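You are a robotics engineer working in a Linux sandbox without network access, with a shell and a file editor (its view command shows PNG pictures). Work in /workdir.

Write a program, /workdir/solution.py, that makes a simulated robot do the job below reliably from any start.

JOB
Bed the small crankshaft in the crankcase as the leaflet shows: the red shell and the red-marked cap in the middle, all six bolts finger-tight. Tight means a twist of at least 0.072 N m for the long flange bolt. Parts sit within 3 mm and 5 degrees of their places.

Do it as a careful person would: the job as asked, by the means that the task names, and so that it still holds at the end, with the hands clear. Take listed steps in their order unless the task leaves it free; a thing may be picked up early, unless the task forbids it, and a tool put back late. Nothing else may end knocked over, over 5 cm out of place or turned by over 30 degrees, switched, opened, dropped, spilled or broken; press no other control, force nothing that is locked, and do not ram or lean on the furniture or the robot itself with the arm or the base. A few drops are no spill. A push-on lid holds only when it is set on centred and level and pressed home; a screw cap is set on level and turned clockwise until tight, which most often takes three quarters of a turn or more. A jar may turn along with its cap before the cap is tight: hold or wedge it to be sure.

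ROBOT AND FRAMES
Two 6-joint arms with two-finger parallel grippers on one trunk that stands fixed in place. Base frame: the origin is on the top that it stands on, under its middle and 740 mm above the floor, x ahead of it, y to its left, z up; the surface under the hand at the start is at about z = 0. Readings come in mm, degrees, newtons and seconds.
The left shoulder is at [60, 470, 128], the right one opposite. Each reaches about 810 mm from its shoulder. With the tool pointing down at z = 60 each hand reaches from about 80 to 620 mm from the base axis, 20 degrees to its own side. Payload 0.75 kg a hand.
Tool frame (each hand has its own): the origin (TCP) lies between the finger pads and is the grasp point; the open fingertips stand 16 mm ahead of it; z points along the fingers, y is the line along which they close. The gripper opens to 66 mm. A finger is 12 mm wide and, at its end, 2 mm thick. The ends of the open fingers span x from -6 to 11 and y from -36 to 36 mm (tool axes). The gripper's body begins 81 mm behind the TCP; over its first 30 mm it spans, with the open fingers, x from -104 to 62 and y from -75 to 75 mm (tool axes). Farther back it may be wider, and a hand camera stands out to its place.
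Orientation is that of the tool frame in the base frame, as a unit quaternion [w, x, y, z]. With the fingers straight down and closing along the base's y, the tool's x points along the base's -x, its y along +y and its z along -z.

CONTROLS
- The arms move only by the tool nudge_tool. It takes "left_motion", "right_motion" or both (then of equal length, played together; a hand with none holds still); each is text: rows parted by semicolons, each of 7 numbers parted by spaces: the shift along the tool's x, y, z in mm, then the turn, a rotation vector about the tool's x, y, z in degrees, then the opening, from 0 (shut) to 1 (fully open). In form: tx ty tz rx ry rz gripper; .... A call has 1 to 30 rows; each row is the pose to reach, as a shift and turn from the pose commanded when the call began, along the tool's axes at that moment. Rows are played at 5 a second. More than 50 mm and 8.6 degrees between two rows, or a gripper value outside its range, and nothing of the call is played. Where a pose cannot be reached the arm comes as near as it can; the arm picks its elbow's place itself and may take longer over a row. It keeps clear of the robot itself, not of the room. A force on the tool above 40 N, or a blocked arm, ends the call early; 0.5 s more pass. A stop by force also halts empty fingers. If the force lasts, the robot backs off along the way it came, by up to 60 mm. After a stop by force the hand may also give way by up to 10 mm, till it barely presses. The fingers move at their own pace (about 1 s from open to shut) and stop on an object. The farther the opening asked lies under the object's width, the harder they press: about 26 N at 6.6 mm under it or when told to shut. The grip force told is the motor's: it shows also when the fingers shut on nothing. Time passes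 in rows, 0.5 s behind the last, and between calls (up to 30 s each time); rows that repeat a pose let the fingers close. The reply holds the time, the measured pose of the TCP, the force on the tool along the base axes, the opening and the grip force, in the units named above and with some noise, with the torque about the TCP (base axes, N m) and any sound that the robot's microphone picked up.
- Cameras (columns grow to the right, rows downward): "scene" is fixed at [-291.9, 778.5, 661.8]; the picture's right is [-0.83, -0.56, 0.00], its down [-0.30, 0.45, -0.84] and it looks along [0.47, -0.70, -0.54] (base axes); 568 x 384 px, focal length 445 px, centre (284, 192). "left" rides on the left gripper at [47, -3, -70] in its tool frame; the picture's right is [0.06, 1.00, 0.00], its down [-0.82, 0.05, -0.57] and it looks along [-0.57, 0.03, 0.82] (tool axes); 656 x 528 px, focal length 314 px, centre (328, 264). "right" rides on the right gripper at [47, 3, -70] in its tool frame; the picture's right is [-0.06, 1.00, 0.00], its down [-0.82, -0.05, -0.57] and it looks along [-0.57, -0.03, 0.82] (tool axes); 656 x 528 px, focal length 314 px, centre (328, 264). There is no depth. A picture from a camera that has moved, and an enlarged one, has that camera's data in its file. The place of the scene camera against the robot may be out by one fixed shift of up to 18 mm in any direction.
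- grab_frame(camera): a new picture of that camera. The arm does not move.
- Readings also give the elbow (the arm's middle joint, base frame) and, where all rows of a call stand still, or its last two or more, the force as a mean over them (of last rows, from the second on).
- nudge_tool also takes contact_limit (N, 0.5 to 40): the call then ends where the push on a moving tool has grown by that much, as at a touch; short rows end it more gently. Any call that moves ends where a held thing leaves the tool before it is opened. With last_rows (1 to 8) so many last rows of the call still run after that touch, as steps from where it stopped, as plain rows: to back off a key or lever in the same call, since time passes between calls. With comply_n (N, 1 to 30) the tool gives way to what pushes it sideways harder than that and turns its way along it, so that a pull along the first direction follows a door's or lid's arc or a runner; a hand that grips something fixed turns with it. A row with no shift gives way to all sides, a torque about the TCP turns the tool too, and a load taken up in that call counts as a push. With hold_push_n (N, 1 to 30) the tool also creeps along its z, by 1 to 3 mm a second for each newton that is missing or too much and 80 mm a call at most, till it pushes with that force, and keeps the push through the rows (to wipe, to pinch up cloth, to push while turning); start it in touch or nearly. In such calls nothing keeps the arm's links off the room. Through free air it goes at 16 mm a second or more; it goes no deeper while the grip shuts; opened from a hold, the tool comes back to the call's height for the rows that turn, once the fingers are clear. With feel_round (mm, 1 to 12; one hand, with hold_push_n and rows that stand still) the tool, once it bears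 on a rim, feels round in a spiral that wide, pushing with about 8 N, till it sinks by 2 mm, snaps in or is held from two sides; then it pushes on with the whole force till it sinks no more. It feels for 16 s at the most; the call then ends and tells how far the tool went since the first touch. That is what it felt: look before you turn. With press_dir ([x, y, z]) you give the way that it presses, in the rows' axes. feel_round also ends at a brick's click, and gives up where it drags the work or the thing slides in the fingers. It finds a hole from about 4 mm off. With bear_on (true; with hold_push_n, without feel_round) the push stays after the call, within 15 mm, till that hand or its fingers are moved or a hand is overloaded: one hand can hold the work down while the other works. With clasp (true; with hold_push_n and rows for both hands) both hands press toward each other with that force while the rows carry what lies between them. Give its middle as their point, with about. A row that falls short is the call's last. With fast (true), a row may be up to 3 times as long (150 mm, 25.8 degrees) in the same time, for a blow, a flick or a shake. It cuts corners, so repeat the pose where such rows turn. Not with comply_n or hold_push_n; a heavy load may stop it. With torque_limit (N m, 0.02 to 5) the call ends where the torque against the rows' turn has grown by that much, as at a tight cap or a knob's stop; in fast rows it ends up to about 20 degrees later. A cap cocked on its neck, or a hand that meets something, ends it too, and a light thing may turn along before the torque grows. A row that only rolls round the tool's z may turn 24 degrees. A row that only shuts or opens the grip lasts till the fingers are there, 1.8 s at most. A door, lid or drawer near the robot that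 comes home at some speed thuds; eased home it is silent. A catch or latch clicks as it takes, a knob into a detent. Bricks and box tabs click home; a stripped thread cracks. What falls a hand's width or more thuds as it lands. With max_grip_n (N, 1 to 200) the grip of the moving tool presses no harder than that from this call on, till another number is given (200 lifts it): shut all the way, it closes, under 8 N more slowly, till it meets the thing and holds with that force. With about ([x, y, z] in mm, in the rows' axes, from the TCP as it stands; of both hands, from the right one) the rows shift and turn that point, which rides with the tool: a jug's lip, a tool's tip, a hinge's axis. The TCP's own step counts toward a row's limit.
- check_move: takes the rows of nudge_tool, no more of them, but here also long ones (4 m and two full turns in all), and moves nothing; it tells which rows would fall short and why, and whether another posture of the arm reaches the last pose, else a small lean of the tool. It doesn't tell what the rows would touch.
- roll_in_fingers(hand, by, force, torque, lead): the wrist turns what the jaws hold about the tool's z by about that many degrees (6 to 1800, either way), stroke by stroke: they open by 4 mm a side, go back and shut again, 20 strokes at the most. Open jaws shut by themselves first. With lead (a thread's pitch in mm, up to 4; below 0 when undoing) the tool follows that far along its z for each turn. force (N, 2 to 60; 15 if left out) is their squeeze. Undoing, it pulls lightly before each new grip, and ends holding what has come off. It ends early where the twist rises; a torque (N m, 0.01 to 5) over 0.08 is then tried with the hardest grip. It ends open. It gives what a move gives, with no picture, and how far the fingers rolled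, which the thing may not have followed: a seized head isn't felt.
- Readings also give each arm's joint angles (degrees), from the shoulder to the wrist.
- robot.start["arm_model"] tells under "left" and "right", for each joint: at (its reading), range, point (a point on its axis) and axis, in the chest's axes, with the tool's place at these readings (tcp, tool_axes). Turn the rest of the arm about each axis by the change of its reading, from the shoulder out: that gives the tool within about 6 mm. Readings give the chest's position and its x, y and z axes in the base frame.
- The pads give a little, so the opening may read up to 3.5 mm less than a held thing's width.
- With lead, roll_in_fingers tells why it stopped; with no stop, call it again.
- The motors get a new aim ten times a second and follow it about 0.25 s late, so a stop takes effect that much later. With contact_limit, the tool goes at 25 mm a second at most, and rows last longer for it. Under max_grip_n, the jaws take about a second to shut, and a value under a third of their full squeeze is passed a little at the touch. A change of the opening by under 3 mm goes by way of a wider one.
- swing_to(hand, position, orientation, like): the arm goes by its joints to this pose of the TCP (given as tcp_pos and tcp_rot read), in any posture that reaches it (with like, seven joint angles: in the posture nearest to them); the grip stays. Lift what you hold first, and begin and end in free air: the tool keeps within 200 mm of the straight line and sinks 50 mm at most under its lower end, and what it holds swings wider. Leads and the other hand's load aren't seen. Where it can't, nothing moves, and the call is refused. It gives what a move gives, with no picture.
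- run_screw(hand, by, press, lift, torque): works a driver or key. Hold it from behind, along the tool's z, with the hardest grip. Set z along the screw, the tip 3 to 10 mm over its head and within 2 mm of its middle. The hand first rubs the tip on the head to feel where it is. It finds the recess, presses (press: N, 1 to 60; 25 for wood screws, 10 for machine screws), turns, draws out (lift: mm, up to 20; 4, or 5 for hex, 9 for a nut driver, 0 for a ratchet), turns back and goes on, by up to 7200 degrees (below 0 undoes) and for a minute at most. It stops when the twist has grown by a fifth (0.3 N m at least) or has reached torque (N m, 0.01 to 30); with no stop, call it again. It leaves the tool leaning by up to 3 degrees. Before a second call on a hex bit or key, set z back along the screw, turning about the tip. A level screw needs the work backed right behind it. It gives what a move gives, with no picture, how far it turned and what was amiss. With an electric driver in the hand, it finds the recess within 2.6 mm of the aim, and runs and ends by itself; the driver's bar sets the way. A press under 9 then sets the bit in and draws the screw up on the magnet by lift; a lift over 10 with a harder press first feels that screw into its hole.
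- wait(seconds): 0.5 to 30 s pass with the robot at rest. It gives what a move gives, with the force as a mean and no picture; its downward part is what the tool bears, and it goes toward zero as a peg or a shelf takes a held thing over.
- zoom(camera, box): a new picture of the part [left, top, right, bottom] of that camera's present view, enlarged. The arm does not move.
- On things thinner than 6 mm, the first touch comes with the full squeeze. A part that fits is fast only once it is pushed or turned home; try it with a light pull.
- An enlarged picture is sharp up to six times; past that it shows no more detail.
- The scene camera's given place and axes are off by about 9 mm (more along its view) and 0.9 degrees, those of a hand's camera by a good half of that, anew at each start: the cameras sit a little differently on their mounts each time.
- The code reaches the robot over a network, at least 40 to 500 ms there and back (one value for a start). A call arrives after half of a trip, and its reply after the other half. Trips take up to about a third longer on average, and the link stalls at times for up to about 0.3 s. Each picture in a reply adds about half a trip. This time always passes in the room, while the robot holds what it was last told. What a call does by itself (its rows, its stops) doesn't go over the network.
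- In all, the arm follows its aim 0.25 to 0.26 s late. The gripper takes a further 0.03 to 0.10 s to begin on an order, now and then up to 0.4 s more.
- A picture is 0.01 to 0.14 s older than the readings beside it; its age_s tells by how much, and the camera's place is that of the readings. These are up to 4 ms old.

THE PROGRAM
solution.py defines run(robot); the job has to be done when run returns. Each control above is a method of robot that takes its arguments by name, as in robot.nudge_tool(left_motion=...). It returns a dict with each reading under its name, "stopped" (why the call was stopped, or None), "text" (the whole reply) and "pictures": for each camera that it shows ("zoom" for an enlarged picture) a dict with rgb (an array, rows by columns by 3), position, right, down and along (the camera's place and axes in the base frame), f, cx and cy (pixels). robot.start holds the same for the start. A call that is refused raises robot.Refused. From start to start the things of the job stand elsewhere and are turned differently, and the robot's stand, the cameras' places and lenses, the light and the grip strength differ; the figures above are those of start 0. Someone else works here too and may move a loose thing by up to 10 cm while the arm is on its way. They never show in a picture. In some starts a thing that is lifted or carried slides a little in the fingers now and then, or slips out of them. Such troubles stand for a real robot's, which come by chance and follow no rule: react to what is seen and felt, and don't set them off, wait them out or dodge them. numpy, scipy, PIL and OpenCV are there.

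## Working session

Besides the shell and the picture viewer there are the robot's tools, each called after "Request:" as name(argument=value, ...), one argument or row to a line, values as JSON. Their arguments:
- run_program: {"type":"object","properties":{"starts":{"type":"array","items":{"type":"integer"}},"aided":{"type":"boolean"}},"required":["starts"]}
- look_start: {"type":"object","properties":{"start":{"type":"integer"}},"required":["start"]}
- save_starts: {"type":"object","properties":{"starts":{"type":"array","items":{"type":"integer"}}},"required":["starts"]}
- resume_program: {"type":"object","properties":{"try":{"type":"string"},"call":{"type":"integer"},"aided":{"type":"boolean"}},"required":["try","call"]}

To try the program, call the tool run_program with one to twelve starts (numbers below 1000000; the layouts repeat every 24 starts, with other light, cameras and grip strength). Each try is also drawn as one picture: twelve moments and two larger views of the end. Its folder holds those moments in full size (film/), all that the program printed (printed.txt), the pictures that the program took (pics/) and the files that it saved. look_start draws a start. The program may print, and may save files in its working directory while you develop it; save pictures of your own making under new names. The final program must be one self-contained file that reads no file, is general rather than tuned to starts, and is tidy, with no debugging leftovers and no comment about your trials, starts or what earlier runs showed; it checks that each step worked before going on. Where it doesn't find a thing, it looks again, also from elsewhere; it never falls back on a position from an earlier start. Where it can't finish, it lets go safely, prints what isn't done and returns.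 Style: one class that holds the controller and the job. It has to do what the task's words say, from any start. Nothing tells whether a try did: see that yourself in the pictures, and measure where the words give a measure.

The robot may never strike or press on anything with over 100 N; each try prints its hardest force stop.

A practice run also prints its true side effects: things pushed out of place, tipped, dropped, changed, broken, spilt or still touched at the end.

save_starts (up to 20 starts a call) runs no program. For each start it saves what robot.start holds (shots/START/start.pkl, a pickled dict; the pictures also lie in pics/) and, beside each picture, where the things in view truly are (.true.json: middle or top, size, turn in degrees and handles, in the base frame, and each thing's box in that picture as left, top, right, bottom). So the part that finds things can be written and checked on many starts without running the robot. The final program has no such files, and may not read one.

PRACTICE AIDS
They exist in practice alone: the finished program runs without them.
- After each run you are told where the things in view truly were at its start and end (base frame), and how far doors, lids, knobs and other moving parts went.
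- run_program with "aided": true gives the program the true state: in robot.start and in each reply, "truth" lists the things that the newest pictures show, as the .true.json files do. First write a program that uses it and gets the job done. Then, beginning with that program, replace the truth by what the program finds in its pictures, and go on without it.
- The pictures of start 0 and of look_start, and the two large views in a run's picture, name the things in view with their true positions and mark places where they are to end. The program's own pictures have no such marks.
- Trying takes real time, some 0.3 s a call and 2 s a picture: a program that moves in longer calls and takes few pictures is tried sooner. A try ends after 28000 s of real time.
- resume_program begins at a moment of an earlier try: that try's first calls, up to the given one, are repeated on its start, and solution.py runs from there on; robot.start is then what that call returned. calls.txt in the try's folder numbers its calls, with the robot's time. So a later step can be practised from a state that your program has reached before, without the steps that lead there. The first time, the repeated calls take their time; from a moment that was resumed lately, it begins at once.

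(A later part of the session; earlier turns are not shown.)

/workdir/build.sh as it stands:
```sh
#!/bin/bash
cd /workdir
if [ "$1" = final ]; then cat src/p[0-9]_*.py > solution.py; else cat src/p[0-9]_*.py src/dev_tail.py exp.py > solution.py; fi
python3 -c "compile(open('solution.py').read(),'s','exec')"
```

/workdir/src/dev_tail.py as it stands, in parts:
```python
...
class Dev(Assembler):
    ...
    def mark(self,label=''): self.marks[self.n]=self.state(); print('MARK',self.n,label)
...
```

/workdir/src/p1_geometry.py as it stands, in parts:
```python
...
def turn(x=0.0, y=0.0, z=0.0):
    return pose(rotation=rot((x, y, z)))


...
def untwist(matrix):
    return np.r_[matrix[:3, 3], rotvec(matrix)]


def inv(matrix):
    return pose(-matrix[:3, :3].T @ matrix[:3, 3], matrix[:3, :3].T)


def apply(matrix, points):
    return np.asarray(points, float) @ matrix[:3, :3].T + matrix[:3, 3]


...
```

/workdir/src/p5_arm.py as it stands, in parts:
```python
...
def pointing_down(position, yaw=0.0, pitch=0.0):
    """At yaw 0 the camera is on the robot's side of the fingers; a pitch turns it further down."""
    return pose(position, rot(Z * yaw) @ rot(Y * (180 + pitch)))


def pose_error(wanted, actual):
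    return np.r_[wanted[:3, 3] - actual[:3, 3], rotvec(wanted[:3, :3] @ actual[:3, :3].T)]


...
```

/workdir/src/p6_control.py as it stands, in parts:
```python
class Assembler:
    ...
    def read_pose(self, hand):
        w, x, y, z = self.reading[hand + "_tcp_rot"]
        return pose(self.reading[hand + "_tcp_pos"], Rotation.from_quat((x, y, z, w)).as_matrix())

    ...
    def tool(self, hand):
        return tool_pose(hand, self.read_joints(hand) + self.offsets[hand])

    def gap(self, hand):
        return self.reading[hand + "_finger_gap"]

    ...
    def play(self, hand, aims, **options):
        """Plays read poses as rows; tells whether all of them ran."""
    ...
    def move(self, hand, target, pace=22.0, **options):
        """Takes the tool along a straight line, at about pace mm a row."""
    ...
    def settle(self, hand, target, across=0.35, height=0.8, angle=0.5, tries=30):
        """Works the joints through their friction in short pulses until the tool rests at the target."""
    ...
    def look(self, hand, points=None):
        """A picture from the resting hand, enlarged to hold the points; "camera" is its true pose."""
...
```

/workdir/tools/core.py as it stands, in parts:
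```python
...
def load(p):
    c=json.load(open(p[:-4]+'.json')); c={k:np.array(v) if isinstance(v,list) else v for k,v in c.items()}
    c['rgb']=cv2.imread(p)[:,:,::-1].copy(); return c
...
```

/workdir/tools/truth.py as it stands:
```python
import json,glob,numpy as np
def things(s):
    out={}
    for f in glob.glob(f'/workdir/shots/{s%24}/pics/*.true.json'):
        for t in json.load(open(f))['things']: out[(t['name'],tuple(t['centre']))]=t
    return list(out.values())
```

Request:
resume_program(
  try="019_start3",
  call=453,
)

```text
start 3: the program ran to its end; ended at 1230 s after 186 calls; force stops 0; side effects: none; picture: runs/022_start3/film.png
truly, at the start (base frame, mm): small crankshaft middle [231.0, 415.0, 42.0], turned -65.0 degrees; copper bearing shell middle [39.0, 258.0, 21.0], turned -95.0 degrees; narrow main cap middle [207.0, -182.0, 14.0], turned -77.0 degrees; red bearing shell middle [29.0, 155.0, 21.0], turned -95.0 degrees; wide main cap middle [257.0, -88.0, 14.0], turned -109.0 degrees; copper bearing shell middle [34.0, 206.0, 21.0], turned -95.0 degrees; narrow main cap middle [202.0, -272.0, 14.0], turned -62.0 degrees; long flange bolt middle [61.0, -240.0, 29.0], turned -102.0 degrees; leaflet middle [460.0, 7.0, 133.0], turned -103.0 degrees; crankshaft holder middle [235.0, 406.0, 19.0], turned -65.0 degrees; long bolt holder middle [48.0, -190.0, 15.0], turned -102.0 degrees; shell holder middle [34.0, 206.0, 12.0], turned -95.0 degrees
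truly, at the end (base frame, mm): small crankshaft middle [160.0, 89.0, 72.0], turned -90.0 degrees; copper bearing shell middle [160.0, 146.0, 63.0], turned -90.0 degrees; narrow main cap middle [160.0, 145.0, 86.0], turned -90.0 degrees; wide main cap middle [160.0, 79.0, 86.0], turned -90.0 degrees; narrow main cap middle [160.0, 14.0, 86.0], turned -89.0 degrees; long flange bolt middle [134.0, 14.0, 85.0], turned -104.0 degrees; long flange bolt middle [61.0, -240.0, 29.0], turned -102.0 degrees; crankshaft holder middle [235.0, 406.0, 19.0], turned -65.0 degrees; shell holder middle [34.0, 205.0, 12.0], turned -95.0 degrees; long bolt holder middle [48.0, -190.0, 15.0], turned -102.0 degrees; leaflet middle [460.0, 7.0, 133.0], turned -103.0 degrees
0.884393063583815 [  77.38 -150.3    44.  ]
481 case 0.76 [-0.33 -0.44 -0.16  0.05 -0.03 -0.06]
cap 0.69 [ 0.39  0.68  0.01 -0.   -0.02 -0.17]
487 entry err [ 0.04 -0.   -0.48 -0.05 -0.02  0.02] gap 11.9 F [-1.5, -4.9, -2.8] 23.3
488 z32 err [-0.27  0.97  1.1   0.25 -0.01  0.04] gap 11.9 F [-1.1, -10.6, -4.2] 23.4
492 z15 err [-0.21 -0.08  0.32 -0.    0.01  0.03] gap 11.9 F [0.8, 2.9, 0.0] 22.9
493 z7 err [-0.6  -0.21 -8.03  0.08  0.    0.09] gap 11.9 F [2.1, 7.0, 4.8] 22.5
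MARK 493 in
495 turned 0 e [-0.58  0.   -7.77] lag 1.03 gap 11.9 F 4.2 M 0.14 22.9
501 turned 1 e [-0.41 -0.29 -7.64] lag 0.87 gap 12.1 F 1.3 M 0.09 23.3
507 turned 2 e [-0.7   0.81 -7.35] lag 1.03 gap 12.3 F 4.3 M 0.15 23.3
513 turned 3 e [-0.71  0.28 -7.21] lag 0.78 gap 12.1 F 4.1 M 0.11 23.7
519 turned 4 e [-0.25 -0.51 -6.77] lag 1.03 gap 12.1 F 5.2 M 0.06 23.0
525 turned 5 e [-0.7   0.8  -6.86] lag 0.87 gap 12.3 F 2.1 M 0.1 23.2
531 turned 6 e [-0.29 -0.5  -6.51] lag 0.87 gap 11.9 F 0.4 M 0.1 23.3
537 turned 7 e [-0.41 -0.04 -6.31] lag 0.87 gap 12.3 F 5.2 M 0.14 23.2
543 turned 8 e [-0.44 -0.07 -6.09] lag 0.87 gap 11.9 F 4.7 M 0.11 22.9
549 turned 9 e [-0.4  -0.1  -5.99] lag 0.71 gap 12.1 F 5.5 M 0.11 22.9
555 turned 10 e [-0.5   0.13 -5.8 ] lag 1.12 gap 12.1 F 5.8 M 0.1 22.6
561 turned 11 e [-0.14 -0.34 -5.59] lag 0.77 gap 12.1 F 1.8 M 0.14 23.1
567 nudge_tool >> stopped in row 1 (right hand): the held thing left the tool; the commanded pose is now the measured one | stopped in row 1 (right hand): the held thing left the tool; the commanded pose is now the measured one
567 turned 12 e [ 9.5  -2.96 -5.81] lag -0.03 gap 0.3 F 0.6 M -0.11 17.8
MARK 570 stroke
573 turned 13 e [ 0.69 -1.7  -8.25] lag 1.19 gap 0.0 F 1.1 M 0.13 17.5
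579 turned 14 e [  0.27  -0.16 -10.77] lag 1.44 gap 0.0 F -2.2 M 0.12 18.2
585 turned 15 e [ -0.12  -0.76 -14.07] lag 1.04 gap 0.0 F -0.1 M 0.14 18.4
MARK 588 stroke
591 turned 16 e [ -0.3   -1.09 -16.49] lag 1.04 gap 0.1 F -1.4 M 0.07 18.3
597 turned 17 e [  0.02  -1.44 -17.77] lag 1.29 gap 0.0 F -1.9 M 0.08 18.5
603 turned 18 e [ -0.75  -1.18 -19.3 ] lag 1.29 gap 0.3 F -0.5 M 0.09 18.1
609 turned 19 e [ -0.82  -1.2  -21.08] lag 1.04 gap 0.0 F -0.9 M 0.07 17.7
615 turned 20 e [ -0.72  -0.58 -22.79] lag 0.88 gap 0.0 F -0.9 M 0.1 17.8
621 turned 21 e [ -0.82  -0.5  -25.28] lag 1.05 gap 0.0 F -1.3 M 0.08 18.0
627 turned 22 e [ -0.89  -0.38 -27.23] lag 1.14 gap 0.0 F -1.5 M 0.1 18.3
633 turned 23 e [ -0.99  -0.92 -29.39] lag 1.21 gap 0.0 F -0.3 M 0.09 18.3
```

```bash
cd /workdir
cat exp0.py > exp.py && cat >> exp.py <<'E'
RESUME=('022',493)
def experiment(d):
    h='right'; T=d.T
    def at(yaw,z): return pointing_down((*T[:2,3],T[2,3]+z),yaw)
    def rep(l): r=d.reading; print(d.n,l,'e',pose_error(T,d.tool(h))[:3],'lag',round(float(untwist(inv(d.read_pose(h))@d.aim[h])[5]),2),'gap',d.gap(h),'F',r[h+'_ft_force'][2],'M',r[h+'_wrist_torque'][2],r[h+'_grip_force'])
    def roll(a): n=int(np.ceil(abs(a)/22.6)); d.play(h,[d.aim[h]@turn(z=a*k/n) for k in range(1,n+1)])
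    yaw=0; z=8.0
    for k in range(17):
        d.opening[h]=0.0; d.play(h,[d.aim[h]]*2)
        if k==13:
            for j in range(12): roll(15); rep('   step')
            d.mark('cammed')
        else: roll(yaw+75); rep('turned %d'%k)
        z=max(0,z-(yaw+75)/360*1.25)
        d.opening[h]=22/66; d.play(h,[d.aim[h]]); roll(-180); yaw=105
        d.settle(h,at(yaw,z),1.0,.8,(.5,.5,2),3)
    d.move(h,at(0,z+20)); d.look(h,apply(T,[(20,20,16),(-20,-20,16)]))
E
./build.sh
```

```text
(no output)
```

Request:
resume_program(
  try="022_start3",
  call=493,
)

```text
start 3: the program ran to its end; ended at 1188 s after 133 calls; force stops 0; side effects: none; picture: runs/023_start3/film.png
truly, at the start (base frame, mm): small crankshaft middle [231.0, 415.0, 42.0], turned -65.0 degrees; copper bearing shell middle [39.0, 258.0, 21.0], turned -95.0 degrees; narrow main cap middle [207.0, -182.0, 14.0], turned -77.0 degrees; red bearing shell middle [29.0, 155.0, 21.0], turned -95.0 degrees; wide main cap middle [257.0, -88.0, 14.0], turned -109.0 degrees; copper bearing shell middle [34.0, 206.0, 21.0], turned -95.0 degrees; narrow main cap middle [202.0, -272.0, 14.0], turned -62.0 degrees; long flange bolt middle [61.0, -240.0, 29.0], turned -102.0 degrees; leaflet middle [460.0, 7.0, 133.0], turned -103.0 degrees; crankshaft holder middle [235.0, 406.0, 19.0], turned -65.0 degrees; long bolt holder middle [48.0, -190.0, 15.0], turned -102.0 degrees; shell holder middle [34.0, 206.0, 12.0], turned -95.0 degrees
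truly, at the end (base frame, mm): small crankshaft middle [160.0, 89.0, 72.0], turned -90.0 degrees; copper bearing shell middle [160.0, 146.0, 63.0], turned -90.0 degrees; narrow main cap middle [160.0, 145.0, 86.0], turned -90.0 degrees; wide main cap middle [160.0, 79.0, 86.0], turned -90.0 degrees; narrow main cap middle [160.0, 14.0, 86.0], turned -89.0 degrees; long flange bolt middle [134.0, 14.0, 85.0], turned -114.0 degrees; long flange bolt middle [61.0, -240.0, 29.0], turned -102.0 degrees; shell holder middle [34.0, 205.0, 12.0], turned -95.0 degrees; long bolt holder middle [48.0, -190.0, 15.0], turned -102.0 degrees; crankshaft holder middle [235.0, 406.0, 19.0], turned -65.0 degrees; leaflet middle [460.0, 7.0, 133.0], turned -103.0 degrees
495 turned 0 e [-0.5   0.12 -7.78] lag 0.85 gap 12.1 F 0.0 M 0.15 23.3
501 turned 1 e [-0.4   0.12 -7.21] lag 1.01 gap 12.0 F 0.6 M 0.13 23.1
507 turned 2 e [-0.62  0.97 -7.08] lag 0.85 gap 12.1 F 2.2 M 0.1 22.9
516 turned 3 e [-0.26 -0.64 -6.42] lag 1.08 gap 11.7 F 0.3 M 0.08 23.0
525 turned 4 e [-0.68  0.39 -6.51] lag 0.9 gap 11.9 F 0.7 M 0.14 23.3
533 turned 5 e [-0.19 -0.5  -4.28] lag 0.8 gap 11.9 F -0.6 M 0.06 23.1
539 turned 6 e [-0.45  0.44 -4.07] lag 0.64 gap 11.9 F 0.7 M 0.11 22.7
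545 turned 7 e [-0.32  0.   -3.98] lag 1.05 gap 12.0 F 0.2 M 0.13 23.0
552 turned 8 e [-0.55 -0.05 -3.18] lag 0.88 gap 12.1 F -0.3 M 0.1 23.2
559 turned 9 e [-0.84  1.25 -2.38] lag 0.86 gap 11.8 F 3.5 M 0.11 23.2
565 turned 10 e [-0.22 -0.78 -2.39] lag 0.86 gap 11.8 F -0.1 M 0.14 23.4
572 turned 11 e [-0.46  0.05 -1.53] lag 0.96 gap 12.2 F 0.0 M 0.1 22.8
579 turned 12 e [ 1.61 -5.9  -1.35] lag 1.47 gap 10.9 F -7.0 M 0.3 22.8
586    step e [-0.59 -0.95 -0.64] lag 1.21 gap 12.7 F -0.3 M 0.33 23.3
587    step e [-0.26  0.37 -0.54] lag 0.93 gap 14.1 F -0.2 M 0.25 23.1
588    step e [-0.55 -0.54 -0.54] lag 0.95 gap 13.6 F 1.0 M 0.12 23.1
589    step e [-0.14  0.2  -0.74] lag 0.77 gap 12.1 F 1.4 M 0.07 22.8
590    step e [-0.63 -0.35 -0.69] lag 1.27 gap 12.5 F 1.0 M 0.32 22.7
591    step e [-1.84 -0.42 -0.52] lag 0.87 gap 13.6 F 2.7 M 0.23 22.8
592    step e [-1.41 -0.13 -0.52] lag 0.82 gap 13.6 F 1.9 M 0.16 22.9
593    step e [-1.41  0.25 -0.61] lag 0.52 gap 12.1 F 1.8 M 0.03 22.5
594    step e [-1.12  0.35 -0.59] lag 1.24 gap 12.7 F 0.6 M 0.38 22.9
595    step e [-0.4  -0.21 -0.57] lag 1.08 gap 13.9 F 0.3 M 0.29 22.9
596    step e [ 0.09 -0.85 -0.39] lag 0.94 gap 13.5 F -0.3 M 0.16 22.5
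597    step e [-0.01 -1.7  -0.6 ] lag 0.58 gap 12.3 F 0.6 M 0.09 22.7
MARK 597 cammed
603 turned 14 e [-0.42  0.02 -0.97] lag 0.74 gap 12.7 F 0.0 M 0.02 22.6
611 nudge_tool >> stopped in row 6 (right hand): the held thing left the tool; the commanded pose is now the measured one | stopped in row 6 (right hand): the held thing left the tool; the commanded pose is now the measured one
611 turned 15 e [10.16 -3.24 -0.69] lag 0.01 gap 0.2 F 1.8 M -0.14 16.6
620 turned 16 e [ 8.65  1.65 -2.06] lag 2.2 gap 0.3 F 0.5 M 0.1 18.3
```

```bash
cd /workdir
python3 - <<'E'
import pickle,numpy as np
s=pickle.load(open('/workdir/shots/0/start.pkl','rb'))
m=s['arm_model']['left']; print(type(m), m.keys() if isinstance(m,dict) else '')
for k,v in m.items():
    if k not in('tcp','tool_axes'): print(k, [(j['at'],j['range']) for j in v] if isinstance(v,list) else v)
import sys; sys.path.insert(0,'/workdir/tools')
from truth import things
for st in range(24):
    T=things(st); out=[]
    for t in T:
        if t['name']=='long bolt holder':
            a=np.radians(t['yaw']); u=np.array([np.cos(a),np.sin(a)]); v=u[::-1]*(1,-1)
            B=[np.array(t['centre'][:2])+i*46*u+j*23*v for i in(-1,0,1) for j in(-1,1)]; b=min(B,key=np.linalg.norm); out.append(('bolt',b.round()))
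    sh=[t['centre'][:2] for t in T if 'bearing shell' in t['name']]
    if sh: out.append(('shell',min(sh,key=np.linalg.norm)))
    out+=[('crank',t['centre'][:2]) for t in T if t['name']=='small crankshaft']
    print(st,out, sorted({t['name'] for t in T if not any(w in t['name'] for w in('bolt','shell','crank','cap','leaflet'))}))
E
```

```text
<class 'dict'> dict_keys(['at', 'range', 'point', 'axis', 'slides', 'tcp', 'tool_axes'])Traceback (most recent call last):
  File "<stdin>", line 5, in <module>
TypeError: 'float' object is not subscriptable
```

```bash
cd /workdir && ls -la . src tools && cat build.sh && wc -l src/*.py
```

```text
.:
total 108
drwxr-xr-x  9 agent agent  4096 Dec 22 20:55 .
drwxr-xr-x 22 root  root   4096 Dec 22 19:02 ..
-rwxr-xr-x  1 agent agent   211 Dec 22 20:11 build.sh
-rw-r--r--  1 agent agent  3575 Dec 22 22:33 exp.py
-rw-r--r--  1 agent agent  2657 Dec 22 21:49 exp0.py
drwxr-xr-x  2 agent agent  4096 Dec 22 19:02 pics
drwxr-xr-x 25 agent agent  4096 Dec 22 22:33 runs
drwxr-xr-x 26 agent agent  4096 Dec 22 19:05 shots
-rw-r--r--  1 agent agent 49771 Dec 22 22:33 solution.py
drwxr-xr-x  2 agent agent  4096 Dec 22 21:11 src
drwxr-xr-x  3 agent agent  4096 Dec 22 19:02 start0
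drwxr-xr-x  3 agent agent  4096 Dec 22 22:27 tools
drwxr-xr-x  2 agent agent  4096 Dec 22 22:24 view

src:
total 72
drwxr-xr-x 2 agent agent  4096 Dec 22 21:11 .
drwxr-xr-x 9 agent agent  4096 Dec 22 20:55 ..
-rw-r--r-- 1 agent agent  2206 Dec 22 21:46 dev_tail.py
-rw-r--r-- 1 agent agent  1503 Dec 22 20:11 p1_geometry.py
-rw-r--r-- 1 agent agent  9442 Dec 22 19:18 p2_edges.py
-rw-r--r-- 1 agent agent  8318 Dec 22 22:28 p3_models.py
-rw-r--r-- 1 agent agent  6324 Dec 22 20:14 p4_search.py
-rw-r--r-- 1 agent agent  3320 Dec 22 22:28 p5_arm.py
-rw-r--r-- 1 agent agent 12769 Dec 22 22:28 p6_control.py
-rw-r--r-- 1 agent agent  2314 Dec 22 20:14 p7_handling.py

tools:
total 80
drwxr-xr-x 3 agent agent 4096 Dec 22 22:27 .
drwxr-xr-x 9 agent agent 4096 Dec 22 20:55 ..
drwxr-xr-x 2 agent agent 4096 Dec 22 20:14 __pycache__
-rw-r--r-- 1 agent agent 1675 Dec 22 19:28 armdata.py
-rw-r--r-- 1 agent agent 2676 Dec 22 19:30 armfit.py
-rw-r--r-- 1 agent agent 3197 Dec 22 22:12 capbias.py
-rw-r--r-- 1 agent agent 2800 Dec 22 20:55 core.py
-rw-r--r-- 1 agent agent 3093 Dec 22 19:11 dev.py
-rw-r--r-- 1 agent agent 1496 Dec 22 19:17 fit0.py
-rw-r--r-- 1 agent agent 1913 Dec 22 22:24 fitbolt.py
-rw-r--r-- 1 agent agent 3431 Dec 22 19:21 fitcrank.py
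-rw-r--r-- 1 agent agent 3044 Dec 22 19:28 fitfingers.py
-rw-r--r-- 1 agent agent 1964 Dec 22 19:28 fitfingers0.py
-rw-r--r-- 1 agent agent 5624 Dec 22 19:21 fitparts.py
-rw-r--r-- 1 agent agent 1818 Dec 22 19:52 fuse.py
-rw-r--r-- 1 agent agent  599 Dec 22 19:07 geo.py
-rw-r--r-- 1 agent agent  619 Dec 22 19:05 mont.py
-rw-r--r-- 1 agent agent 1421 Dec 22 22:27 mounttest.py
-rw-r--r-- 1 agent agent  237 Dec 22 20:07 truth.py
#!/bin/bash
cd /workdir
if [ "$1" = final ]; then cat src/p[0-9]_*.py > solution.py; else cat src/p[0-9]_*.py src/dev_tail.py exp.py > solution.py; fi
python3 -c "compile(open('solution.py').read(),'s','exec')"
   37 src/dev_tail.py
   67 src/p1_geometry.py
  188 src/p2_edges.py
  140 src/p3_models.py
  110 src/p4_search.py
   77 src/p5_arm.py
  233 src/p6_control.py
   34 src/p7_handling.py
  886 total
```

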